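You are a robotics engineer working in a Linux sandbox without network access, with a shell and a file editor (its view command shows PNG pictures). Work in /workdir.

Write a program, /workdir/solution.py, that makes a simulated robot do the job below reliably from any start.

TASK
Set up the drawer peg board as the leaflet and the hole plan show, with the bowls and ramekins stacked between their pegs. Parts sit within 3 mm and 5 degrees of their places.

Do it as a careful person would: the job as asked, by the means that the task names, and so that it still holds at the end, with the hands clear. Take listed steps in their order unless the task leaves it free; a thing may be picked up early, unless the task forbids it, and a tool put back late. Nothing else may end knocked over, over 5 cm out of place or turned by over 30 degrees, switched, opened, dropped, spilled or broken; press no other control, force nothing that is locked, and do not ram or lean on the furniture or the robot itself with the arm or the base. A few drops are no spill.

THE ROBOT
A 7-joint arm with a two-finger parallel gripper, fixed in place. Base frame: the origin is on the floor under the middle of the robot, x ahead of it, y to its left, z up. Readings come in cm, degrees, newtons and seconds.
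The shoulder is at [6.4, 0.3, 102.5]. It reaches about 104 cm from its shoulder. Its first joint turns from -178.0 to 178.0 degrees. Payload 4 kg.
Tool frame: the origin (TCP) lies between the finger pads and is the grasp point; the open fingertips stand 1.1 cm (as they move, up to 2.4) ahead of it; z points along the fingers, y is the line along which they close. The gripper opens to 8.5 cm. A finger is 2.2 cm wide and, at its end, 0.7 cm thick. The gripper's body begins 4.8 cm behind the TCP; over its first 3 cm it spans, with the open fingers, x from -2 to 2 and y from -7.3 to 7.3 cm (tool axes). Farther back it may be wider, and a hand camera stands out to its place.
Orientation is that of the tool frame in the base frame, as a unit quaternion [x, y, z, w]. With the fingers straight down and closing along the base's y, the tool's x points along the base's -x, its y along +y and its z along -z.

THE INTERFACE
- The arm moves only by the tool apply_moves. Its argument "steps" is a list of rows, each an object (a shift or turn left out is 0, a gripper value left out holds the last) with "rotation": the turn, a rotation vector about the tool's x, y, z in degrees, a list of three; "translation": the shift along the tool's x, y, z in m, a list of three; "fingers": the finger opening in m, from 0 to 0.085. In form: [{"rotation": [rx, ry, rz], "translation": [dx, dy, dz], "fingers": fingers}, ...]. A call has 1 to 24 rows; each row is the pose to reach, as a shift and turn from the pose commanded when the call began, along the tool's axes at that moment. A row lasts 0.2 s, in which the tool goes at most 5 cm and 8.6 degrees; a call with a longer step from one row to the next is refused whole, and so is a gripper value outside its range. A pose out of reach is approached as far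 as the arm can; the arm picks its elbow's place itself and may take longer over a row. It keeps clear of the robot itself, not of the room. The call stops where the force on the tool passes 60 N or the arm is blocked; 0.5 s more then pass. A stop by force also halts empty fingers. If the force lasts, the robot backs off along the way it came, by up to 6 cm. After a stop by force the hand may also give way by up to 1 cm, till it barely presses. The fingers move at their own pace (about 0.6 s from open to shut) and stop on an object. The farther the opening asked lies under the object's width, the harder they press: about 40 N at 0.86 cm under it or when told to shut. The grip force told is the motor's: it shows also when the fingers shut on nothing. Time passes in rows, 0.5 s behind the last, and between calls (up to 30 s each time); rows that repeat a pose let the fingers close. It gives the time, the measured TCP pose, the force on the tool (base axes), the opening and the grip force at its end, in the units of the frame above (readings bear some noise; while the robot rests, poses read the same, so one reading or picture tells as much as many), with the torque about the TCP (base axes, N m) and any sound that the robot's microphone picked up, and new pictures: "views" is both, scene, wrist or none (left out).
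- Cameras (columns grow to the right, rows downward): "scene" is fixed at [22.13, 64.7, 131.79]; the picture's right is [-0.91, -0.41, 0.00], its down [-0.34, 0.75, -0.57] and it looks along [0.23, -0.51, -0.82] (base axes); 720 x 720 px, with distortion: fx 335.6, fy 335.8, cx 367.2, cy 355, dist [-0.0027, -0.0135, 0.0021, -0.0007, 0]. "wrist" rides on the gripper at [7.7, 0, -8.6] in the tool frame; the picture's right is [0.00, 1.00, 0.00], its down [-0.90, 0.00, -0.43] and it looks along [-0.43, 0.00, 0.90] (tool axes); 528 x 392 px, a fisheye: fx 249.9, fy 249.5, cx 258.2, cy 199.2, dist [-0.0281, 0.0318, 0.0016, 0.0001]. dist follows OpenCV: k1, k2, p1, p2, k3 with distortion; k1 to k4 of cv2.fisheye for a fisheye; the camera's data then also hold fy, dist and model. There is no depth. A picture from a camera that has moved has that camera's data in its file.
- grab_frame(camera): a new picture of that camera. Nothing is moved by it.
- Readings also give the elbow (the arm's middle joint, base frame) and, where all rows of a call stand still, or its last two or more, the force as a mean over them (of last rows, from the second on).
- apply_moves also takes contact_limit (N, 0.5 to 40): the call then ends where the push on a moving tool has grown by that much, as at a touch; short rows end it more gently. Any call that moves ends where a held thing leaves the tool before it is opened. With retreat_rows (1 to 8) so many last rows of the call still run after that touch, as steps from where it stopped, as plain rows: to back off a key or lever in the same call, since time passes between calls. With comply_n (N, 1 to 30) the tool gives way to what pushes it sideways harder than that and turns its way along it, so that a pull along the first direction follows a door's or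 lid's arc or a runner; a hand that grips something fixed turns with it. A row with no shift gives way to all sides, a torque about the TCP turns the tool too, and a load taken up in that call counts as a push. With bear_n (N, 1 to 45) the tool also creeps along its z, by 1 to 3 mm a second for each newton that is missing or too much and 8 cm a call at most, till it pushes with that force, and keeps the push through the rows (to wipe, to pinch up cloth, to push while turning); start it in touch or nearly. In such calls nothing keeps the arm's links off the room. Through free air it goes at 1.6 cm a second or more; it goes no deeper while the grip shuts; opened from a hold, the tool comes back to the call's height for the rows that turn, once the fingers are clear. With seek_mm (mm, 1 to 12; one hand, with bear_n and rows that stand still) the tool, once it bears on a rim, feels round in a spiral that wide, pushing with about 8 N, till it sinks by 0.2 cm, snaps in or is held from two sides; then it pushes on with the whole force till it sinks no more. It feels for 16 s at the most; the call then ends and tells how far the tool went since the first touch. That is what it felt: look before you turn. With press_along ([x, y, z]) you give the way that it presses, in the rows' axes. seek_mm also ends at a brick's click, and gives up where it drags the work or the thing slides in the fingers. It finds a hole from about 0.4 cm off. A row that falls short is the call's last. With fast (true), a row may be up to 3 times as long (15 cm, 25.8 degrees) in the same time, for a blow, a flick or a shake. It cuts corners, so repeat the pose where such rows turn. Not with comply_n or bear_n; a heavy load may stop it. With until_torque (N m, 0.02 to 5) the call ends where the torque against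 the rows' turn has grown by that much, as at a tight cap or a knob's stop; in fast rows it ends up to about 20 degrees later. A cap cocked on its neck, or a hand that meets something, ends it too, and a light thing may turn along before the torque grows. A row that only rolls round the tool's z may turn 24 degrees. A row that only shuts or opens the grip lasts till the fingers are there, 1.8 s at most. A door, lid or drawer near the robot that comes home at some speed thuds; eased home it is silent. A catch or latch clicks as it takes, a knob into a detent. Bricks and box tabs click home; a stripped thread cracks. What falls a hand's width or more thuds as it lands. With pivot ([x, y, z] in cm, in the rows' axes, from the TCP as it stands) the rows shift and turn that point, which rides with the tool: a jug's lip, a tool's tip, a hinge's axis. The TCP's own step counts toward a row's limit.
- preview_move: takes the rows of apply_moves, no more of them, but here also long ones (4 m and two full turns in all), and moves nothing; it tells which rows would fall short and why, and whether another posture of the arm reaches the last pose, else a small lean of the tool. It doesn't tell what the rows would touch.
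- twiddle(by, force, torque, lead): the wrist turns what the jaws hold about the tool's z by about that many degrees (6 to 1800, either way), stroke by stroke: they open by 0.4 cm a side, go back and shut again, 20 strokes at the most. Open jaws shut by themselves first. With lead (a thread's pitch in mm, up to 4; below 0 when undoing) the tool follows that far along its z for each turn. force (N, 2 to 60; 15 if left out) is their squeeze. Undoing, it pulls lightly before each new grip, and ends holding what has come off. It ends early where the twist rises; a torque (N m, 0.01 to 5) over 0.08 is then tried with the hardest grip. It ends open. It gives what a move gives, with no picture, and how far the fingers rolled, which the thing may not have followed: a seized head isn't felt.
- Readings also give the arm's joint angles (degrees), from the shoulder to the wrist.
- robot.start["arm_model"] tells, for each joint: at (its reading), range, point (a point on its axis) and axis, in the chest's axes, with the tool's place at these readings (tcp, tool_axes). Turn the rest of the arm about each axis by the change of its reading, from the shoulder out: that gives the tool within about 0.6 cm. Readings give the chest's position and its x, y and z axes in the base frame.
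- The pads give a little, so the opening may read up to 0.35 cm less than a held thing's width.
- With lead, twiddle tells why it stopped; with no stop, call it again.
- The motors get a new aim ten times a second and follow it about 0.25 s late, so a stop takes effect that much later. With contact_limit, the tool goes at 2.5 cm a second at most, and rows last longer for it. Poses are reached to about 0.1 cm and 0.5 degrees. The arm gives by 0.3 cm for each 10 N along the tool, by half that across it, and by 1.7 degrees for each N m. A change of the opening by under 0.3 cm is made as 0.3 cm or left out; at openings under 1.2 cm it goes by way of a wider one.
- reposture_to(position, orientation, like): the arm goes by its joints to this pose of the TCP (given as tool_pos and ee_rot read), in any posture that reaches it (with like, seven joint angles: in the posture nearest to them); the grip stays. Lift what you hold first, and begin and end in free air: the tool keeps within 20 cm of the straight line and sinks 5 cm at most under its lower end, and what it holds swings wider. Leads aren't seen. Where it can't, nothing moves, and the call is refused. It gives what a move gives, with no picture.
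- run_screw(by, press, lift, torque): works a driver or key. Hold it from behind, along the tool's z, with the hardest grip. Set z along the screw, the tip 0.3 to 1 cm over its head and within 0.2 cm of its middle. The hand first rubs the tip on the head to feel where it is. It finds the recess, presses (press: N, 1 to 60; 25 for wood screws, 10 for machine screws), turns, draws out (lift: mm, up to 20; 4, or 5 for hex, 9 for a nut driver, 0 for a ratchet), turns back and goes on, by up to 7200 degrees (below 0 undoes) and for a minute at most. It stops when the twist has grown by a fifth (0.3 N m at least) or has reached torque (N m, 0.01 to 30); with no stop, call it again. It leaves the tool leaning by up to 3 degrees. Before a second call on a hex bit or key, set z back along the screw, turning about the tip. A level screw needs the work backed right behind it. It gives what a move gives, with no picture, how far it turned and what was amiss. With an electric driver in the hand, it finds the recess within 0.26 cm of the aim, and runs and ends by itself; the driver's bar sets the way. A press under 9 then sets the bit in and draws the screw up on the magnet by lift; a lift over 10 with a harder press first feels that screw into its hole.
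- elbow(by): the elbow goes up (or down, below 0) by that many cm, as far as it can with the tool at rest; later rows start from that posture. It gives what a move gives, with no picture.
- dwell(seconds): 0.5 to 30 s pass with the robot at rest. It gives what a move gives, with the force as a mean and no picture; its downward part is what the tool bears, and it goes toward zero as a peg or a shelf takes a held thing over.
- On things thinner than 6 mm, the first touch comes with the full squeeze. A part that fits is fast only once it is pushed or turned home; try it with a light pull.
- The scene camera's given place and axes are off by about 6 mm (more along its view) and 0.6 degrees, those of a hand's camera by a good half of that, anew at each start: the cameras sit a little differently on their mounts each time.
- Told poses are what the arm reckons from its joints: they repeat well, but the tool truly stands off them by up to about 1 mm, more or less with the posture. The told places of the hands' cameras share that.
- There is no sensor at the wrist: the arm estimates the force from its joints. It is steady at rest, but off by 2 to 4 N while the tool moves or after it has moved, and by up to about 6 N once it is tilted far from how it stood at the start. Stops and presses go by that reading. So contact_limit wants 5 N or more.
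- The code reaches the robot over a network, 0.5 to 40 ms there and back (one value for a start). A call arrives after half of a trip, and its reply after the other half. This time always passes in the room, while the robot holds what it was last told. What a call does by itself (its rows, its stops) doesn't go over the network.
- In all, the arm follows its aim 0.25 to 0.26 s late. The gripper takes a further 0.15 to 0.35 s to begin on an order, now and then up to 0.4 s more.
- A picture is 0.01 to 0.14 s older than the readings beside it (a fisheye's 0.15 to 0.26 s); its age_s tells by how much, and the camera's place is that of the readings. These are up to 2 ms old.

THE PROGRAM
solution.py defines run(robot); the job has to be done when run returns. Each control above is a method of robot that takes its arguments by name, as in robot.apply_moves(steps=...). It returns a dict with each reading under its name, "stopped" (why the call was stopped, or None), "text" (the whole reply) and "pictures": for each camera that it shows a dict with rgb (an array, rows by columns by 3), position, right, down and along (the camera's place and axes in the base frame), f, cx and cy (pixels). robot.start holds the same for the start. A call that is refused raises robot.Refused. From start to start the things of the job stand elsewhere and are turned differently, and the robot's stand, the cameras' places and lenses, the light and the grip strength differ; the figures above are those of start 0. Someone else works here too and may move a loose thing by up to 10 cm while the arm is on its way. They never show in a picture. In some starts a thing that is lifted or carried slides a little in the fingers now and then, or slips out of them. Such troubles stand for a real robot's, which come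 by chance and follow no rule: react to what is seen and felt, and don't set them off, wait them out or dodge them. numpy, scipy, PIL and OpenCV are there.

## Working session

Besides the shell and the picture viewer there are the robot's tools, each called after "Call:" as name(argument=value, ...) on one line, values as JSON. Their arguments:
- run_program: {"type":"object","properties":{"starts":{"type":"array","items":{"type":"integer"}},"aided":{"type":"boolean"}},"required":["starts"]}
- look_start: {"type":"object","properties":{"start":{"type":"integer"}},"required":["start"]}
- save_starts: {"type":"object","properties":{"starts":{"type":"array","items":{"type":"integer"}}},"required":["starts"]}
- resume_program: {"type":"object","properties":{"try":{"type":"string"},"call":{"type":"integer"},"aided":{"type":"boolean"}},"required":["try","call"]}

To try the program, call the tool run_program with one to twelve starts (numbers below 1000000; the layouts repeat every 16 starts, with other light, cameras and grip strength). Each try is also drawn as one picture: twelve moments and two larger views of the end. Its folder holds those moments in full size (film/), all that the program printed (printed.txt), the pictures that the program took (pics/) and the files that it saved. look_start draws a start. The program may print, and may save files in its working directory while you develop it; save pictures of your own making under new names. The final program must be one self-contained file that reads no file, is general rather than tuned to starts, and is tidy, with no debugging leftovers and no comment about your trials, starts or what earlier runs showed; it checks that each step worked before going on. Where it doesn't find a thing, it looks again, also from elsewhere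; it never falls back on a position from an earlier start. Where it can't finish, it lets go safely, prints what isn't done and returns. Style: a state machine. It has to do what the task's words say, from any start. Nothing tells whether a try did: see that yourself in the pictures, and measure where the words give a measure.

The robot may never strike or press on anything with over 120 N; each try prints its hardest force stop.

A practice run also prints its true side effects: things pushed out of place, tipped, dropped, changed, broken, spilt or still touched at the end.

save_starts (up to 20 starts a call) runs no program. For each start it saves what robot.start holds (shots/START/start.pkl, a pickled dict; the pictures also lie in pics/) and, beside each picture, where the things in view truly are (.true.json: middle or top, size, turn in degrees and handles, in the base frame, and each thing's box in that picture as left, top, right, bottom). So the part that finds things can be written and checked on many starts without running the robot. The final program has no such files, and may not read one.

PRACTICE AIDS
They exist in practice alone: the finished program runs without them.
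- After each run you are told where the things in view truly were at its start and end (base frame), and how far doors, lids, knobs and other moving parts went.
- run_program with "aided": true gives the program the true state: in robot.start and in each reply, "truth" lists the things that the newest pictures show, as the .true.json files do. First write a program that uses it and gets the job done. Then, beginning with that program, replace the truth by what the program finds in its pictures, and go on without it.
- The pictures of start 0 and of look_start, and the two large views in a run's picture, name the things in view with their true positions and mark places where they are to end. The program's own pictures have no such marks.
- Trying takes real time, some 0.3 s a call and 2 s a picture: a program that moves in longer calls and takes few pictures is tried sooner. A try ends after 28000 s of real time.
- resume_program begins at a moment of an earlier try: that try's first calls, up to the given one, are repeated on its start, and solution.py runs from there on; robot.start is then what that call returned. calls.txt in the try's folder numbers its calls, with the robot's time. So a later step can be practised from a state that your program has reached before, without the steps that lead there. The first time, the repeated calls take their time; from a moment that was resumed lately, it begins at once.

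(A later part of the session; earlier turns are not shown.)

```bash
cd /workdir && cat src/80_job.py
```

```text
class State(Enum):
    FIND_BOARD = auto()
    CALIBRATE = auto()
    SURVEY = auto()
    CHOOSE = auto()
    EXAMINE = auto()
    APPROACH = auto()
    GRASP = auto()
    CARRY = auto()
    LOCATE = auto()
    INSERT = auto()
    SET_DOWN = auto()
    RELEASE = auto()
    CHECK_PEG = auto()
    CHECK_DISH = auto()
    NUDGE = auto()
    RECOVER = auto()
    GIVE_UP = auto()
    LET_GO = auto()
    PARK = auto()
    DONE = auto()


HELD_OPENING = {PEG: (1.5, 2.4), BLUE: (0.2, 0.66), TEAL: (0.2, 0.66), RAMEKIN: (4.8, 5.9)}
CALIBRATION_STOPS = [((0, -3, 22), 0, 20, 0), ((4, -3, 14), 90, 0, 0), ((0, -3, 14), 0, 0, 25), ((-4, -3, 14), -90, 0, 0),
                     ((0, -3, 14), 0, 0, -25), ((-26, -10, 23), 0, 10, 0), ((24, -10, 23), 0, 10, 0)]
SURVEY_STOPS = [(-11, -15, 0), (-38, -17, 10), (-33, -6, 30), (0, -4, 35), (31, -6, 30), (33, -12, 10), (11, -15, 0)]
SEARCH_STOPS = [(16, -9), (10, 1), (4, -10), (-4, 0), (-10, -10), (-17, -2)]
PECKS = 0.13 * np.array([(0, 0), (0, 0), (0, 0), (1, 0), (-1, 0), (0, 1), (0, -1), (2, 0), (-2, 0)])
MOST_SETBACKS = 40
MOST_MISSES = {PEG: len(PECKS), BLUE: 3, TEAL: 3, RAMEKIN: 3}
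MOST_NUDGES = 4
NEST_DROP = 0.5
NUDGE_FROM = 0.15


class Job:
    """The state machine. Each state is the method of its name, and returns the next state."""

    def __init__(self, robot):
        self.robot = robot
        self.arm = Arm(robot)
        self.room = self.planner = None
        self.mount, self.grey = np.zeros(6), np.ones(3)
        self.slot = self.goal = self.part = self.held = self.stance = None
        self.examined, self.close_views = [], []
        self.checked, self.nudges = {}, Counter()
        self.report = []  # dbg
        self.surveyed = self.trusted = self.located = False
        self.surveys = self.fruitless = self.setbacks = self.misses = 0

    def run(self):
        state = State.FIND_BOARD
        while state is not State.DONE:
            self.robot.tag = state.name; dbg("##", state.name, (self.slot[0].name, self.slot[1]) if self.slot else "")  # dbg
            try:
                state = getattr(self, state.name.lower())()
            except (Halted, self.robot.Refused) as trouble:
                say("   halted:", trouble)  # dbg
                after = {State.GIVE_UP: State.LET_GO, State.LET_GO: State.PARK, State.PARK: State.DONE}
                state = after.get(state) or self.setback(State.RECOVER)

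    def setback(self, state):
        """Counts a step that did not work, and gives up when there have been too many."""
        self.setbacks += 1
        say("   setback", self.robot.tag, self.slot and (self.slot[0].name, self.slot[1]), "->", state.name, "call", len(self.robot.log) - 1)  # dbg
        return state if self.setbacks <= MOST_SETBACKS else State.GIVE_UP

    def missed(self, state):
        """Counts a failed attempt with the part in hand; after too many, that part is laid aside."""
        self.misses += 1
        return self.setback(state)

    # Looking and moving

    def view(self):
        arm = self.arm
        return paint(mask_hand(View(arm.reply["pictures"]["wrist"], self.mount), arm.position, arm.axes, arm.opening), self.grey)

    def home(self):
        outward = self.arm.azimuth(self.room.board.centre)
        return np.array([*(self.arm.shoulder + 42 * turn("z", outward)[:, 0])[:2], self.room.table + 32]), hand_axes(outward)

    def straighten(self):
        """Goes to the home pose, in the posture with the elbow up."""
        arm, (position, axes) = self.arm, self.home()
        path = self.planner.path(position, axes, self.held)
        if arm.can_follow(path):
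            arm.go(*path)
        elif arm.aim[2] < position[2] - 4:
            inward = unit((position - arm.aim) * [1, 1, 0])
            arm.go(path[0], (np.array([*(arm.aim + 6 * inward)[:2], position[2] - 4]), arm.aim_axes))
        if arm.flipped():
            arm.go((position, axes))
            arm.unflip()
        arm.repose(position, axes)

    def travel(self, position, axes):
        """Goes to a pose clear of everything, and gives the view from there."""
        arm = self.arm
        path = self.planner.path(position, axes, self.held)
        if arm.flipped() or not arm.can_follow(path):
            self.straighten()
            path = self.planner.path(position, axes, self.held)
            if not arm.can_follow(path):
                raise Halted("the pose is out of reach")
        arm.go(*path, picture=True)
        return self.view()

    def look_from(self, position, axes):
        self.arm.go((position, axes), picture=True)
        return self.view()

    def holds(self):
        low, high = HELD_OPENING[self.held.kind]
        return low < self.arm.opening < high

    def load(self):
        return self.held.carried(self.arm.position, self.arm.axes)

    def track_board(self, *views):
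        """Measures the board anew; tells whether it is still about where it was."""
        room = self.room
        views = [without(view, room.parts() + ([self.load()] if self.held else [])) for view in views]
        sights = [(view, *measure_holes(view, room.board)) for view in views]
        holes = np.concatenate([holes for _, holes, _ in sights])
        expected = sum(view.at(view.clear, room.board.point(DOTS))[1].sum() for view in views)
        if len(holes) >= 6 and np.ptp(GRID[holes], axis=0)[:2].min() > 0:
            _, board, misfit = fit_mount(sights, room.board, self.mount)
            dbg("   board", len(holes), expected, board.centre - room.board.centre, board.yaw - room.board.yaw, misfit)  # dbg
            if misfit > 1.0 or flat_distance(board.centre, room.board.centre) > 0.5:
                return False
            if len(holes) >= 12:
                room.board = board
        return len(holes) >= 0.3 * expected - 2

    def locate_board(self, views):
        """Finds the board again in views from above, wherever it has got to; tells whether it did."""
        room = self.room
        boards = [room.board] + [found[0] for view in views if (found := find_board(view, room.board.centre, 32, 12))]
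        sights = [[(view, *measure_holes(view, board)) for view in views] for board in boards]
        counts = [sum(len(holes) for _, holes, _ in seen) for seen in sights]
        best = 0 if max(counts) <= counts[0] + len(views) else int(np.argmax(counts))
        if counts[best] < 15:
            return False
        _, room.board, misfit = fit_mount(sights[best], boards[best], self.mount)
        return misfit < 1.5

    def measure_peg(self, view):
        """Measures how the held peg has swung in the fingers; tells whether it could be seen.

        A picture cannot tell a peg's slide from its swing, so the slide is left to the touch of the pin.
        """
        arm, load = self.arm, self.load()
        grip = arm.position + 1.2 * arm.axes[:, 2]
        swing = np.arange(-14, 14.1, 0.5)
        turns = Rotation.from_rotvec(np.radians(swing)[:, None] * arm.axes[:, 1])
        tops, ups = grip + turns.apply(load.top - grip), turns.apply(load.up)
        best = (peg_clearness(view, tops, ups) - 0.004 * np.abs(swing)).argmax()
        frame = np.column_stack([np.cross(arm.axes[:, 1], -load.up), arm.axes[:, 1], -load.up])
        fitted = fit_part([view], Part(PEG, tops[best], ups[best]), (0, 0.1, 0, 1, 3, 0), frame, grip, 0.2)
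        dbg("   load", (fitted.top - load.top) @ arm.axes, np.degrees(np.cross(load.up, fitted.up)) @ arm.axes, fitted.shares, "top", fitted.top, "lean", fitted.lean, truth_near(arm.reply, fitted))  # dbg
        if fitted.share > 0.45:
            self.held = fitted.within(arm.position, arm.axes)
        return fitted.share > 0.45

    def measure_dish(self, view):
        """Measures how far the held dish has slid down between the pads. A bowl droops as it slides."""
        arm, load = self.arm, self.load()
        view = without(view, [part for part in self.room.parts() if part.kind is load.kind])
        if load.kind is RAMEKIN:
            fitted = fit_part([view], load, (0, 0, 0.5, 0, 0, 0))
        else:
            pivot = pinch_point(self.held, -self.held.top * [0, 1, 0]) - 5.7 * unit(self.held.top * [0, 1, 0])
            fitted = fit_part([view], load, (0, 0, 0, 2, 0, 0), arm.axes, arm.position + arm.axes @ pivot)
        dbg("   load", (fitted.top - load.top), fitted.shares, "top", fitted.top, "lean", fitted.lean, truth_near(arm.reply, fitted))  # dbg
        if fitted.share > 0.4 and fitted.top[2] < load.top[2] - 0.15:
            say("   slid", self.slot[0].name, round(load.top[2] - fitted.top[2], 2), len(self.robot.log) - 1)  # dbg
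            self.held = fitted.within(arm.position, arm.axes)

    def find_again(self, view):
        """The chosen part as this view shows it, near where it was; or None."""
        part, axes = self.part, self.room.board.axes
        if part.lean > 10:
            self.close_views.append(view)
            fitted = fit_part([without(v, self.standing()) for v in self.close_views], part, ANY_WAY)
            return fitted if fitted.shares[-1].mean() > 0.4 else None
        if part.kind is PEG:
            guesses = standing_pegs(view, part.top, axes, (1.7, 1.7))
        else:
            guesses = [fit_part([view], Part(part.kind, part.top), LEVEL)]
            if guesses[0].share < 0.6:
                others = [other for other in self.room.parts() if other is not part and other.kind is part.kind]
                guesses = [dish for dish in upright_dishes(view, part.kind, part.top, axes, (12, 12))
                           if all(flat_distance(dish.top, other.top) > part.kind.radius for other in others)]
        guesses = [guess for guess in guesses if guess.share > 0.55]
        return min(guesses, key=lambda guess: flat_distance(guess.top, part.top), default=None)

    def standing(self):
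        return [part for part in self.room.parts() if part.kind is PEG and part.lean < 45 and part is not self.part]

    def update_part(self, part):
        self.room.loose = [other for other in self.room.loose if other is not self.part] + [part]
        if any(other is self.part for other in self.examined):
            self.examined.append(part)
        self.part = part

    def destination(self, part):
        """The place for which this part is wanted now; None if it is only in the way."""
        return self.room.place_of(*self.slot) if part.kind is self.slot[0] else None

    def plan_grasp(self):
        """A grasp of the chosen part that leads to its place, or else to a rest from which that can be reached."""
        place = self.destination(self.part)
        grasp = place and self.planner.direct(self.part, place)
        if grasp:
            return grasp
        for goal, grasp in product((place, None), self.planner.grasps(self.part, direct=False)[:3]):
            if self.planner.relay(self.part.within(grasp.position, grasp.axes), grasp.axes, goal, self.part):
                return grasp
        return None

    # States

    def find_board(self):
        """Finds the board in the scene camera, if need be with the arm out of the way, or in the hand's camera."""
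        arm = self.arm
        ahead = np.array([40.0, 20.0, arm.shoulder[2] - 27])
        arm.shift(max(6.0, arm.shoulder[2] + 4 - arm.aim[2]) * UP)
        for outward in (None, -20, 20, 60, 90):
            if outward is None:
                pictures = self.robot.grab_frame(camera="scene")["pictures"]
            else:
                arm.repose(arm.shoulder + turn("z", outward) @ [44, 0, 6], hand_axes(outward, 25))
                arm.go((arm.aim, arm.aim_axes), picture=True)
                pictures = {**self.robot.grab_frame(camera="scene")["pictures"], **arm.reply["pictures"]}
            for picture in pictures.values():
                found = find_board(View(picture), ahead, 75)
                if found:
                    self.room = Room(found[0])
                    camera = arm.reply.get("pictures", {}).get("wrist") or self.robot.grab_frame(camera="wrist")["pictures"]["wrist"]
                    self.planner = Planner(arm, self.room, (camera["position"] - arm.position) @ arm.axes)
                    return State.CALIBRATE
        return State.GIVE_UP

    def calibrate(self):
        """Looks at the board's holes from many sides, to learn how the hand's camera really sits."""
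        arm, board = self.arm, self.room.board
        arm.fingers = WIDE
        arm.repose(*self.home())
        views, most = [], 0
        for local, facing, pitch, roll in CALIBRATION_STOPS:
            position = board.point(local)
            axes = hand_axes(arm.azimuth(position) + facing, pitch, roll)
            while arm.joints_for(position, axes) is None and flat_distance(position, arm.shoulder) > 40:
                position = position - unit((position - arm.shoulder) * [1, 1, 0])
            views.append(self.look_from(position, axes))
            found = find_board(views[-1], board.centre, 30)
            if found and found[1] > most:
                board, most = found
            if not most:
                return self.setback(State.FIND_BOARD)
        for _ in range(2):
            sights = [(view, *measure_holes(view, board)) for view in views]
            if sum(len(holes) >= 10 for _, holes, _ in sights) < 5:
                return self.setback(State.FIND_BOARD)
            self.mount, board, misfit = fit_mount(sights, board)
        dbg("cal", np.degrees(self.mount[:3]), self.mount[3:], misfit); dbg("MOUNT", self.mount.tolist(), board.centre.tolist(), [board.yaw])  # dbg
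        if misfit > 0.7:
            return self.setback(State.CALIBRATE)
        self.room.board, self.grey = board, table_grey(views[0], board)
        return State.SURVEY

    def survey(self):
        """Looks over the whole table, each time from slightly other places, and takes stock."""
        arm, room = self.arm, self.room
        arm.fingers = WIDE
        jitter = [(0, 0, 0), (6, 4, -3), (-6, -3, -3), (0, 7, 2)][self.surveys % 4]
        self.surveys += 1
        views, raised = [], []
        for u, v, pitch in SURVEY_STOPS:
            point = room.board.point(np.add([u, v, 33], jitter))
            views.append(self.travel(*self.planner.vantage(point, pitch, -2.5 * (pitch > 5))))
            if pitch > 5:
                views.append(self.look_from(arm.aim + 5 * arm.aim_axes[:, 1], arm.aim_axes))
                raised.append(raised_points(*views[-2:], room.table))
        if not self.locate_board(best_views(views, Part(BLUE, room.board.centre))):
            return self.setback(State.SURVEY)
        take_stock(views, room)
        in_rack = [part for part in room.loose if part.kind is PEG and room.plate().beside(part.top) > 0]
        if room.rack is None and len(in_rack) >= 3:
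            room.note_rack(in_rack)
        room.note_clutter(np.concatenate(raised))
        lost = len(PEG_HOLES) - sum(part.kind is PEG for part in room.parts())
        if lost > 0 and self.surveys > 1:
            views += [self.travel(*self.planner.vantage(room.board.point(np.add([u, v, 27], jitter)), 15)) for u, v in SEARCH_STOPS]
< truncated lines 299-350 >
...om.board.yaw), part.share, truth_near(self.arm.reply, part))  # dbg
        if part.share < 0.5:
            self.room.loose = [other for other in self.room.loose if other is not self.part]
            return self.setback(State.CHOOSE)
        self.examined.append(self.part)
        self.update_part(part)
        return State.CHOOSE

    def approach(self):
        """Goes above the part and then close to it, and makes sure at both places that it has not moved."""
        arm, hover = self.arm, self.planner.hover(self.stance)
        arm.fingers, self.surveyed = self.stance.opening, False
        view = self.travel(hover, self.stance.axes)
        while True:
            part = self.find_again(view)
            moved = part and part.top - self.part.top
            dbg("   found", moved, part and (part.shares.mean(1), part.top, truth_near(arm.reply, part)))  # dbg
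            if part:
                self.update_part(part)
            if part is None or np.linalg.norm(moved) > 0.7:
                say("   moved", self.slot[0].name, moved)  # dbg
                break
            self.stance = self.stance._replace(position=self.stance.position + moved)
            if np.linalg.norm(self.stance.position - arm.aim) < 7:
                return State.GRASP
            if arm.feel(self.stance.position - 3.5 * self.stance.way - arm.aim, 8):
                self.planner.failed.append(self.stance)
                break
            view = self.look_from(arm.aim, arm.aim_axes)
        arm.go((hover, self.stance.axes), step=2.0)
        return self.setback(State.CHOOSE if part else State.SURVEY)

    def grasp(self):
        """Feels its way round the part, shuts the fingers, lifts it and measures how it sits."""
        arm, stance, room = self.arm, self.stance, self.room
        touched = np.linalg.norm(stance.position - arm.aim) > 4.2 and arm.feel(stance.position - 3.7 * stance.way - arm.aim, 8)
        touched = touched or arm.bring(np.zeros(3), stance.position, 8)
        if not touched or np.linalg.norm(arm.position - stance.position) < 0.35:
            self.held = centred(self.part.within(arm.position, arm.axes))
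            arm.grip(0.0)
        if self.held is None or not self.holds():
            self.held = None
            self.planner.failed.append(stance)
            arm.grip(stance.opening)
            arm.go((stance.position - 3 * stance.way, stance.axes), (self.planner.hover(stance), stance.axes))
            return self.setback(State.SURVEY)
        room.loose = [part for part in room.loose if part is not self.part]
        self.goal, self.misses, self.located = None, 0, False
        self.trusted = self.part.kind is PEG or self.part.lean < 4 and self.part.foot[2] < room.board.centre[2] + 0.2
        arm.shift(1.5 * UP, step=1.0)
        arm.go((self.planner.hover(stance._replace(position=arm.aim), self.held), arm.aim_axes))
        return State.CARRY

    def carry(self):
        """Takes the part above its place. One that cannot go there as it is held is taken above a rest instead."""
        arm, room, planner = self.arm, self.room, self.planner
        place = self.destination(self.held)
        self.goal, self.stance = None, place and planner.placing(self.held, place, arm.aim_axes)
        if not self.stance or not self.trusted or self.misses >= MOST_MISSES[place.kind]:
            self.goal = place and planner.relay(self.held, arm.aim_axes, place) or planner.relay(self.held, arm.aim_axes, None)
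        if not self.stance and not self.goal:
            self.goal = self.part
        if self.goal:
            self.stance = planner.placing(self.held, self.goal, arm.aim_axes)
            say("   relay to", room.board.local(self.goal.middle))  # dbg
        if not self.stance:
            return State.GIVE_UP
        view = self.travel(planner.hover(self.stance, self.held), self.stance.axes)
        if self.goal is None and not self.track_board(view) and not self.located:
            return self.setback(State.LOCATE)
        if self.held.kind is PEG:
            self.measure_peg(view)
            return State.SET_DOWN if self.goal else State.INSERT
        self.measure_dish(view)
        if self.trusted and self.goal is None and self.held.kind in BOWLS and pinch_depth(self.held) < PINCH_DEPTH - 0.5:
            self.trusted = False
            return self.setback(State.CARRY)
        return State.SET_DOWN

    def locate(self):
        """With a part in hand: looks for the board from above, when it did not show where it was."""
        room = self.room
        views = [without(self.travel(*self.planner.vantage(room.board.point([u, -10, 36]), 0)), [self.load()]) for u in (-8, 8)]
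        self.located = self.locate_board(views)
        return State.CARRY if self.located else self.setback(State.LOCATE)

    def insert(self):
        """Looks at peg and hole from close by, lines the pin up and pushes it home."""
        arm, planner = self.arm, self.planner
        for _ in range(3):
            stance = planner.stance_for(self.held, self.room.place_of(*self.slot), arm.aim_axes)
            if flat_distance(stance.position, arm.aim) > 1.0:
                arm.go((planner.hover(stance, self.held), stance.axes))
            view = self.look_from(stance.position + 4.2 * UP, stance.axes)
            if not self.track_board(view) and not self.located:
                arm.go((planner.hover(stance, self.held), stance.axes))
                return self.setback(State.LOCATE)
            if self.measure_peg(view) and self.load().lean < 1.5:
                break
        hole, tip = self.room.board.hole(self.slot[1]), self.held.foot - PIN * self.held.up
        beside = unit(arm.axes[:, 1] * [1, 1, 0])
        aim = hole + PECKS[self.misses % len(PECKS)] @ [np.cross(beside, UP), beside]
        touched = arm.bring(tip, aim + 1.0 * UP, 8)
        for height in (0.4, 0.25):
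            touched = touched or arm.bring(tip, aim + height * UP, 8, 0.15)
            if flat_distance(arm.position + arm.axes @ tip, aim) < 0.06:
                break
        before = arm.position + arm.axes @ tip - hole  # dbg
        if not touched:
            arm.feel((hole[2] - PIN - 0.35 - (arm.position + arm.axes @ tip)[2]) * UP, 10, 0.15)
        depth = hole[2] - (arm.position + arm.axes @ tip)[2]
        dbg("   insert from", before, "depth", depth, touched)  # dbg
        if depth > PIN / 2:
            return State.RELEASE
        say("   miss depth", round(depth, 2))  # dbg
        self.held = Part(PEG, self.held.top + min(depth, 0.0) * self.held.up, self.held.up)
        arm.shift(2.5 * UP, step=1.0)
        self.located = False
        return self.missed(State.CARRY if self.misses + 1 == MOST_MISSES[PEG] else State.INSERT)

    def set_down(self):
        """Lowers a dish on its stack, or any part on its rest, until it is borne.

        In a nest the outer finger would meet the lower bowl's lip first. There the bowl is let go a little above its
        seat, and a little beyond it, since it swings toward the hand as it sinks.
        """
        arm, planner, held = self.arm, self.planner, self.held
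        goal = self.goal or self.room.place_of(*self.slot)
        self.stance = stance = planner.stance_for(held, goal, arm.aim_axes)
        lower = self.checked.get((held.kind, self.slot[1] - 1)) if self.goal is None else None
        aim = goal.top - 0.1 * UP
        if lower and held.kind in BOWLS:
            drop = max(0.15, NEST_DROP - 1.9 * (PINCH_DEPTH - pinch_depth(held)))
            aim = goal.top + drop * (UP + 0.59 * unit(stance.way * [1, 1, 0]))
        elif lower:
            aim = aim + self.misses / 2 * (lower.top - goal.top) * [1, 1, 0]
        arm.go((planner.hover(stance, held), stance.axes))
        touched = arm.bring(held.top, goal.top + 2.2 * UP, 7)
        for height in (0.9, 0.4, 0.0):
            touched = touched or arm.bring(held.top, aim + height * UP, 6, 0.15)
        gap = self.load().top - aim
        dbg("   set down at", gap @ self.room.board.axes, touched, "way", unit(stance.way * [1, 1, 1e-6]) @ self.room.board.axes)  # dbg
        if gap[2] < (0.45 if lower else 1.0) or self.misses > MOST_MISSES[held.kind] + 2:
            return State.RELEASE
        if gap[2] > 1.0:
            self.planner.failed.append(stance)
        arm.go((planner.hover(stance, held), stance.axes), step=2.0)
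        return self.missed(State.CARRY)

    def release(self):
        """Lets go and draws back."""
        arm, room, (kind, slot) = self.arm, self.room, self.slot
        part = self.goal or room.place_of(kind, slot)
        stance = self.planner.stance_for(self.held, part, arm.aim_axes)._replace(position=arm.position)
        self.held = None
        arm.grip(stance.opening)
        arm.shift(-3 * stance.way, step=1.2)
        if self.goal:
            room.loose.append(part)
        elif kind is PEG:
            room.seated.add(slot)
        else:
            room.stacked[kind] += 1
        hover = self.planner.hover(stance)
        arm.go((np.array([*hover[:2], max(hover[2], part.top[2] + 5.5)]), arm.aim_axes), picture=kind is PEG)
        if self.goal:
            return self.setback(State.SURVEY if self.misses else State.CHOOSE)
        return State.CHECK_PEG if kind is PEG else State.CHECK_DISH

    def check_peg(self):
        """Makes sure that the peg stands upright and all the way down in its hole."""
        place = self.room.place_of(*self.slot)
        seen = fit_part([self.view()], place, (0.3, 0.3, 0.3, 1, 1, 0))
        dbg("   placed", self.slot[1], (seen.top - place.top) @ self.room.board.axes, seen.lean, seen.shares.mean(0), truth_near(self.arm.reply, seen))  # dbg
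        if seen.share < 0.5 or np.linalg.norm(seen.top - place.top) > 0.5:
            return self.setback(State.SURVEY)
        return State.CHOOSE

    def check_dish(self):
        """Measures the top dish of a stack from two sides. It is nudged if a little off, and taken again if cocked."""
        room, (kind, level) = self.room, self.slot
        above = np.array([*room.place_of(kind, level).top[:2], room.ceiling() + 14.5])
        views = [self.travel(*self.planner.vantage(above, 15, aside)) for aside in (-5, 5)]
        self.track_board(*views)
        place = room.place_of(kind, level)
        taller = [part for part in room.parts() if part.top[2] > place.top[2] + 1.0]
        seen = fit_part([without(view, taller) for view in views], place, (0.7, 0.7, 0.5, 0, 0, 0))
        dbg("   placed", level, (seen.top - place.top) @ room.board.axes, seen.shares.mean(0), truth_near(self.arm.reply, seen))  # dbg
        self.report.append(f"{kind.name[0]}{level}:" + ",".join(f"{100 * x:.0f}" for x in (seen.top - place.top) @ room.board.axes))  # dbg
        if seen.share < 0.5 and not self.surveyed or abs(seen.top[2] - place.top[2]) > 0.8 and not self.surveyed:
            return self.setback(State.SURVEY)
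        off = flat_distance(seen.top, place.top)
        if seen.share < 0.5 or seen.top[2] - place.top[2] > 0.25 or off > 0.8:
            room.stacked[kind] -= 1
            room.loose.append(seen)
            return self.setback(State.CHOOSE)
        self.part = Part(kind, [*seen.top[:2], place.top[2]])
        if off > (0.26 if kind is RAMEKIN and level else NUDGE_FROM) and self.nudges[self.slot] < MOST_NUDGES:
            return State.NUDGE
        self.checked[self.slot] = self.part
        return State.CHOOSE

    def nudge(self):
        """Pushes the top dish of a stack toward its place, with one pad against the rim."""
        arm = self.arm
        self.nudges[self.slot] += 1
        plan = self.planner.nudge(self.part, self.room.place_of(*self.slot), 0.05 * (self.nudges[self.slot] - 1))
        if plan is None:
            self.nudges[self.slot] = MOST_NUDGES
            return self.setback(State.CHECK_DISH)
        self.stance, push = plan
        arm.fingers = self.stance.opening
        self.travel(self.planner.hover(self.stance), self.stance.axes)
        tcp = np.zeros(3)
        touched = arm.bring(tcp, self.stance.position + 1.0 * UP, 7) or arm.bring(tcp, self.stance.position, 7, 0.25)
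        for _ in range(3):
            short = (self.stance.position + push - arm.position) @ unit(push)
            if not touched and short > 0.03:
                touched = arm.feel(0.85 * short * unit(push), 7, 0.08)
        dbg("   nudged", push @ self.room.board.axes, "short", (self.stance.position + push - arm.position) @ unit(push), touched)  # dbg
        arm.go((self.stance.position, self.stance.axes), (self.planner.hover(self.stance), self.stance.axes), step=1.5)
        if touched:
            self.planner.failed.append(self.stance)
        return State.CHECK_DISH

    def recover(self):
        """After a move that was cut short: rises, and goes on with the part in hand or with a new survey."""
        arm = self.arm
        if self.room is None:
            return State.FIND_BOARD
        slipped = self.held and not self.holds()
        if slipped:
            self.held = None
        elif self.stance:
            self.planner.failed.append(self.stance)
        self.stance = None
        here = Stance(arm.aim, arm.aim_axes, max(arm.opening, 0.0), -UP)
        arm.go((self.planner.hover(here, self.held), arm.aim_axes), step=2.0)
        if not slipped:
            self.straighten()
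        if self.held:
            self.misses += 1
            return State.CARRY
        return State.SURVEY if self.surveys else State.CALIBRATE

    def give_up(self):
        """Takes what the hand still holds above a free spot."""
        if not self.held or not self.holds():
            self.held = None
            return State.PARK
        rest = self.planner.relay(self.held, self.arm.aim_axes, None)
        if rest:
            stance = self.planner.placing(self.held, rest, self.arm.aim_axes)
            self.travel(self.planner.hover(stance, self.held), stance.axes)
        return State.LET_GO

    def let_go(self):
        """Lowers the held part until something bears it, and opens the fingers."""
        arm = self.arm
        arm.feel((self.room.table - self.load().surface()[:, 2].min()) * UP, 6)
        arm.grip(LET_GO[self.held.kind])
        self.held = None
        arm.shift(10 * UP, step=2.0)
        return State.PARK

    def park(self):
        """Takes the hand out of the way and tells how the job stands."""
        if self.room is None:
            print("Not done: the peg board was not found.")
            return State.DONE
        for k in range(0, len(self.report), 10): say(*self.report[k:k + 10])  # dbg
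        undone = [f"peg in {slot}" if kind is PEG else f"{kind.name} {slot + 1}" for kind, slot in self.room.missing()]
        print("Not done: " + ", ".join(undone) + "." if undone else "The peg board is set up.")
        self.arm.go(*self.planner.path(*self.home(), self.held))
        return State.DONE


def run(robot):
    Job(robot).run()
```

```bash
cd /workdir && sed -n 296,353p src/80_job.py; cat src/48_survey.py src/40_find.py
```

```text
        lost = len(PEG_HOLES) - sum(part.kind is PEG for part in room.parts())
        if lost > 0 and self.surveys > 1:
            views += [self.travel(*self.planner.vantage(room.board.point(np.add([u, v, 27], jitter)), 15)) for u, v in SEARCH_STOPS]
            room.loose += fallen_pegs(views, room)[:lost]
        if self.surveys == 1:
            room.on_table = np.array([part.top[:2] for part in room.loose]).reshape(-1, 2)
            room.backdrop = [without(view, room.parts()) for view in views] if lost <= 0 else []
        self.surveyed, self.checked = True, {}
        say("survey: seated", len(room.seated), "stacked", list(room.stacked.values()), "loose", "".join(p.kind.name[0].upper() if p.lean < 30 else p.kind.name[0] for p in room.loose))  # dbg
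        for p in room.loose: dbg("    ", p.kind.name, room.board.local(p.top), round(p.lean), p.shares.mean(1))  # dbg
        return State.CHOOSE

    def choose(self):
        """Picks the next step of the leaflet and a part for it; whatever lies loose on the board comes first.

        Work ends only on a survey that finds nothing to do.
        """
        room = self.room
        for kind, count in room.stacked.items():
            if count and (kind, count - 1) not in self.checked:
                self.slot = kind, count - 1
                return State.CHECK_DISH
        missing = room.missing()
        if not missing:
            return State.PARK if self.surveyed else State.SURVEY
        self.slot = missing[0]
        place = room.place_of(*self.slot)
        in_the_way = [part for part in room.loose if part.distance(place.surface()).min() < 0.3]
        parts = in_the_way or [part for part in room.loose if part.kind is place.kind or room.on_board(part)]
        origin = place.top if place.kind is PEG else self.arm.shoulder
        for self.part in sorted(parts, key=lambda part: (not room.on_board(part), part.lean < 10, flat_distance(part.top, origin))):
            if self.part.lean > 10 and not any(other is self.part for other in self.examined):
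                return State.EXAMINE
            self.stance = self.plan_grasp()
            if self.stance:
                self.fruitless = 0
                return State.APPROACH
        self.fruitless += 1
        return self.setback(State.SURVEY) if self.fruitless < 5 else State.GIVE_UP

    def examine(self):
        """Looks closely, from two sides, at a part that has fallen."""
        part, self.arm.fingers = self.part, WIDE
        above = np.array([*part.middle[:2], self.room.ceiling() + 14])
        self.close_views = [self.travel(*self.planner.vantage(above, 20, aside)) for aside in (-5, 5)]
        views = [without(view, self.standing()) for view in self.close_views]
        if part.kind is PEG:
            part = settle_lying(views, part.middle, heading(part.up))
            ways = [fit_part(views, way, ANY_WAY) for way in (part, part.inverted())]
            marks = [np.nansum([pin_contrast(view, way) for view in views]) + 2 * way.shares[:, :2].mean() for way in ways]
            part = ways[int(np.argmax(marks))]
            dbg("   ends", marks, [w.shares.mean(0) for w in ways], [[pin_contrast(v, w) for v in views] for w in ways])  # dbg
        else:
            part = fit_part(views, part, ANY_WAY)
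        say("   examined", self.room.board.local(part.middle), round(part.lean), round(heading(-part.up) - self.room.board.yaw), part.share, truth_near(self.arm.reply, part))  # dbg
        if part.share < 0.5:
            self.room.loose = [other for other in self.room.loose if other is not self.part]
            return self.setback(State.CHOOSE)


def best_views(views, part, count=4):
    """The views that show most of the part, from steeply above and near by."""
    def merit(view):
        sight = unit(view.place - part.top)[2]
        shown = view.at(view.clear, part.surface()[:30])[1].mean()
        return shown * sight ** 2 * (sight > 0.55)

    merits = np.array([merit(view) for view in views])
    return [views[k] for k in np.argsort(-merits)[:count] if merits[k] > 0.15]


def confirmed(part, least=0.55):
    """Whether the outline fitted in at least two views."""
    return (part.shares.mean(1) > least).sum() >= 2


def brownness(view, peg, depths):
    """The share of a peg's axis, at these depths below its top, that looks brown; NaN if out of sight."""
    aside = unit(np.cross(peg.up, view.place - peg.top))
    points = peg.top - np.asarray(depths)[:, None, None] * peg.up + np.array([-0.6, 0.0, 0.6])[:, None] * aside
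    brown, seen = view.at(view.mask[PEG.name], points)
    return float(brown[seen].mean()) if seen.mean() > 0.5 else np.nan


def without(view, parts):
    """A copy of the view in which these parts count as out of sight."""
    view = copy(view)
    view.clear = view.clear.copy()
    hidden = np.zeros_like(view.clear)
    for part in parts:
        cv2.fillConvexPoly(hidden, cv2.convexHull(np.round(view.project(part.surface())).astype(np.int32)), 1)
    view.clear[cv2.dilate(hidden, np.ones((5, 5), np.uint8)) > 0] = 0
    return view


def peg_near(views, peg):
    """The peg that stands at about this place, or None. It is judged by its top, which nothing hides."""
    views = best_views(views, peg, 5)
    if not views:
        return None
    fitted = fit_part(views, peg, (0.3, 0.3, 0.1, 0, 0, 0))
    shown = [shares[1] > 0.45 and brownness(view, fitted, (0.0, 0.7, 1.4, 2.1)) > 0.4
             for view, shares in zip(views, fitted.shares)]
    dbg("   peg near", peg.top, fitted.top - peg.top, shown, fitted.shares[:, 1])  # dbg
    return fitted if sum(shown) >= min(2, len(views)) and np.linalg.norm(fitted.top - peg.top) < 0.5 else None


def dish_near(views, dish, grounds=()):
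    """The upright dish at about this place, or None. One that is close to one of the grounds stands on it."""
    views = best_views(views, dish)
    if len(views) < 2:
        return None
    dish = fit_part(views, dish, (1, 1, 1, 0, 0, 0))
    for ground in grounds:
        if abs(dish.foot[2] - ground) < 0.5:
            dish = fit_part(views, Part(dish.kind, [*dish.top[:2], ground + dish.kind.height]), LEVEL)
    return dish if confirmed(dish, 0.5) else None


def stack_top(views, places):
    """The highest dish near any of these places, which lie one above the other; or None."""
    for place in reversed(places):
        dish = dish_near(views, place)
        if dish and dish.top[2] > place.top[2] - 0.55 * place.kind.step:
            return dish
    return None


def gather(guesses, confirm, known):
    """Those guessed parts that are none of the known ones, and that can be confirmed."""
    def is_new(part):
        return all(flat_distance(part.top, other.top) > 0.8 * (part.kind.radius + other.kind.radius) for other in known + found)

    found = []
    for guess in sorted(guesses, key=lambda part: -part.share):
        part = is_new(guess) and confirm(guess)
        if part and is_new(part):
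            found.append(part)
    return found


def fallen_pegs(views, room):
    """Pegs that lie about, the clearest first. What was brown before any peg had fallen does not count."""
    views = [without(view, [part for part in room.parts() if part.kind is PEG and part.lean < 45]) for view in views]
    centre, found, tried = room.board.point([0, -5, 0.25]), [], []
    for view in views:
        for middle, direction in brown_bars(view, centre, room.board.axes, (52, 32)):
            guess = Part(PEG, middle + turn("z", direction)[:, 0] * PEG.height / 2, turn("z", direction)[:, 0])
            near = best_views(views, guess)
            if sum(brownness(other, guess, np.arange(1.0, 7.5)) > 0.3 for other in near) < max(2, len(near) - 1):
                continue
            earlier = np.array([brownness(other, guess, np.arange(1.0, 7.5)) for other in best_views(room.backdrop, guess)])
            if (earlier > 0.25).sum() > (earlier <= 0.25).sum():
                continue
            if any(np.linalg.norm(middle - other) < 1.0 for other in tried) or any(peg.distance(middle) < 0.5 for peg in found):
                continue
            tried.append(middle)
            peg = settle_lying(near, middle, direction)
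            brown = np.array([brownness(other, peg, np.arange(0.5, 8.0)) for other in near])
            crowded = room.clutter is not None and room.clutter.query(peg.middle + UP)[0] < 1.2
            dbg("   bar", room.board.local(peg.middle), round(peg.lean), peg.shares.mean(1), brown, crowded)  # dbg
            if ((peg.shares.mean(1) > 0.55) & (brown > 0.45)).sum() >= 2 and not crowded and peg.middle[2] > room.table + 0.4:
                found.append(peg)
    return sorted(found, key=lambda peg: -peg.shares.mean())


def take_stock(views, room):
    """Reads from the views which parts are in place, and where the others are."""
    board = room.board
    room.seated = {hole for hole in PEG_HOLES if peg_near(views, room.peg_at(hole))}
    room.loose = []
    for kind, (count, _) in STACKS.items():
        places = [room.dish_at(kind, level) for level in range(count)]
        dish = stack_top(views, places)
        room.stacked[kind] = 0 if dish is None else int(np.clip(round((dish.top[2] - places[0].top[2]) / kind.step), 0, count - 1)) + 1
        if dish is not None and flat_distance(dish.top, places[0].top) > 0.6:
            room.stacked[kind] -= 1
            room.loose.append(dish)
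    centre = board.point([0, -5, 0])
    if len(room.seated) < len(PEG_HOLES):
        guesses = [peg for view in views for peg in standing_pegs(view, centre + 7.9 * UP, board.axes, (45, 27))
                   if peg.share > 0.75]
        room.loose += gather(guesses, lambda peg: peg_near(views, peg), room.parts())[:len(PEG_HOLES) - len(room.seated)]
    for kind, (count, _) in STACKS.items():
        if room.stacked[kind] < count:
            guesses = [dish for view in views for dish in upright_dishes(view, kind, centre + (kind.height - 1.2) * UP, board.axes, (54, 34))
                       if dish.share > 0.4]
            dishes = gather(guesses, lambda dish: dish_near(views, dish, (room.table, board.centre[2])),
                            [part for part in room.parts() if part.kind is not PEG])
            room.loose += [dish for dish in dishes if -0.7 < dish.foot[2] - room.table < 5.0]


LEVEL, ANY_WAY = (1.0, 1.0, 0, 0, 0, 0), (1.0, 1.0, 1.0, 12, 12, 12)


def standing_pegs(view, centre, axes, half_size):
    """Upright pegs whose tops show within a level rectangle round `centre`."""
    points = plane_points(centre, axes, half_size, 3)
    brown = np.mean([view.at(view.mask[PEG.name] * view.clear, points - depth * UP)[0] for depth in range(8)], axis=0)
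    likely = brown > 0.45
    score = np.zeros(brown.shape, np.float32)
    if likely.any():
        score[likely] = peg_clearness(view, points[likely], UP) * brown[likely] ** 0.5
    pegs = [fit_part([view], Part(PEG, top), LEVEL) for top in points[peaks(score, 13, 0.45)]]
    return [peg for peg in pegs if peg.share > 0.6]


def upright_dishes(view, kind, centre, axes, half_size):
    """Dishes whose rims show within a level rectangle round `centre`."""
    points = plane_points(centre, axes, np.add(half_size, kind.radius), 4)
    mask, seen = view.at(view.mask[kind.name], points)
    seen = seen.astype(np.float32)

    def mean_over(inner, outer):
        reach = np.hypot(*(np.indices((2 * int(4 * outer) + 3,) * 2) - int(4 * outer) - 1)) / 4
        ring = ((reach >= inner) & (reach <= outer)).astype(np.float32)
        total, share = (cv2.filter2D(image, -1, ring / ring.sum(), borderType=cv2.BORDER_CONSTANT)
                        for image in (mask * seen, seen))
        return total / np.maximum(share, 0.55)

    score = mean_over(kind.radius - 0.8, kind.radius - 0.15) - mean_over(kind.radius + 0.25, kind.radius + 1.0)
    return [fit_part([view], Part(kind, top), LEVEL) for top in points[peaks(score, 15, 0.35)]]


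def settle_lying(views, middle, direction):
    """The lying peg that best fits these views near this middle and heading; its ends may be swapped."""
    along, aside, lift, swing, slope = (a.ravel() for a in np.meshgrid(
        np.arange(-1.5, 1.6, 0.3), np.arange(-0.6, 0.7, 0.3), (-0.75, 0, 0.75), np.radians(np.arange(-8, 9, 4)),
        (-0.2, 0, 0.2)))
    axes = turn("z", direction)
    ups = unit(np.column_stack([np.cos(swing), np.sin(swing), slope])) @ axes.T
    tops = middle + np.column_stack([along, aside, lift]) @ axes.T + ups * PEG.height / 2
    best = sum(peg_clearness(view, tops, ups) for view in views).argmax()
    return fit_part(views, Part(PEG, tops[best], ups[best]), ANY_WAY, search=0.5)


def brown_bars(view, centre, axes, half_size):
    """Middles and headings of brown patches, level with `centre`, that have a lying peg's size."""
    points = plane_points(centre, axes, half_size, 3)
    mask, seen = view.at(view.mask[PEG.name], points)
    x, y = np.meshgrid(*[np.arange(-18, 19) / 3] * 2)
    angles, scores = np.arange(0, 180, 10), []
    for angle in np.radians(angles):
        along, aside = np.abs(x * np.cos(angle) + y * np.sin(angle)), np.abs(y * np.cos(angle) - x * np.sin(angle))
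        body = (along < 3.9) & (aside < 0.9)
        border = (along < 5.4) & (aside < 2.0) & ((along > 4.5) | (aside > 1.4))
        scores.append(cv2.filter2D(mask * seen, -1, body / body.sum() - 0.7 * border / border.sum()))
    found = peaks(np.max(scores, axis=0), 9, 0.35)
    return list(zip(points[found], angles[np.argmax(scores, axis=0)[found]] + heading(axes[:, 0])))


def pin_contrast(view, peg):
    """How much the place of the steel pin stands out from the ground on both sides of it. A dark hole does not count."""
    aside = unit(np.cross(peg.up, view.place - peg.foot))
    points = peg.foot - np.linspace(0.35, 0.8, 4)[:, None, None] * peg.up + np.linspace(-0.9, 0.9, 13)[:, None] * aside
    tone, seen = view.at(view.tone, points)
    contrast = np.minimum(*(np.abs(tone[:, 4:9] - tone[:, [side]]).mean((1, 2)) for side in (0, -1)))
    bright = ramp(tone[:, 4:9, 2].max(1) - tone[:, [0, -1], 2].min(1), -0.3, 0.0)
    return float((contrast * bright).mean()) if seen.all() else np.nan
```

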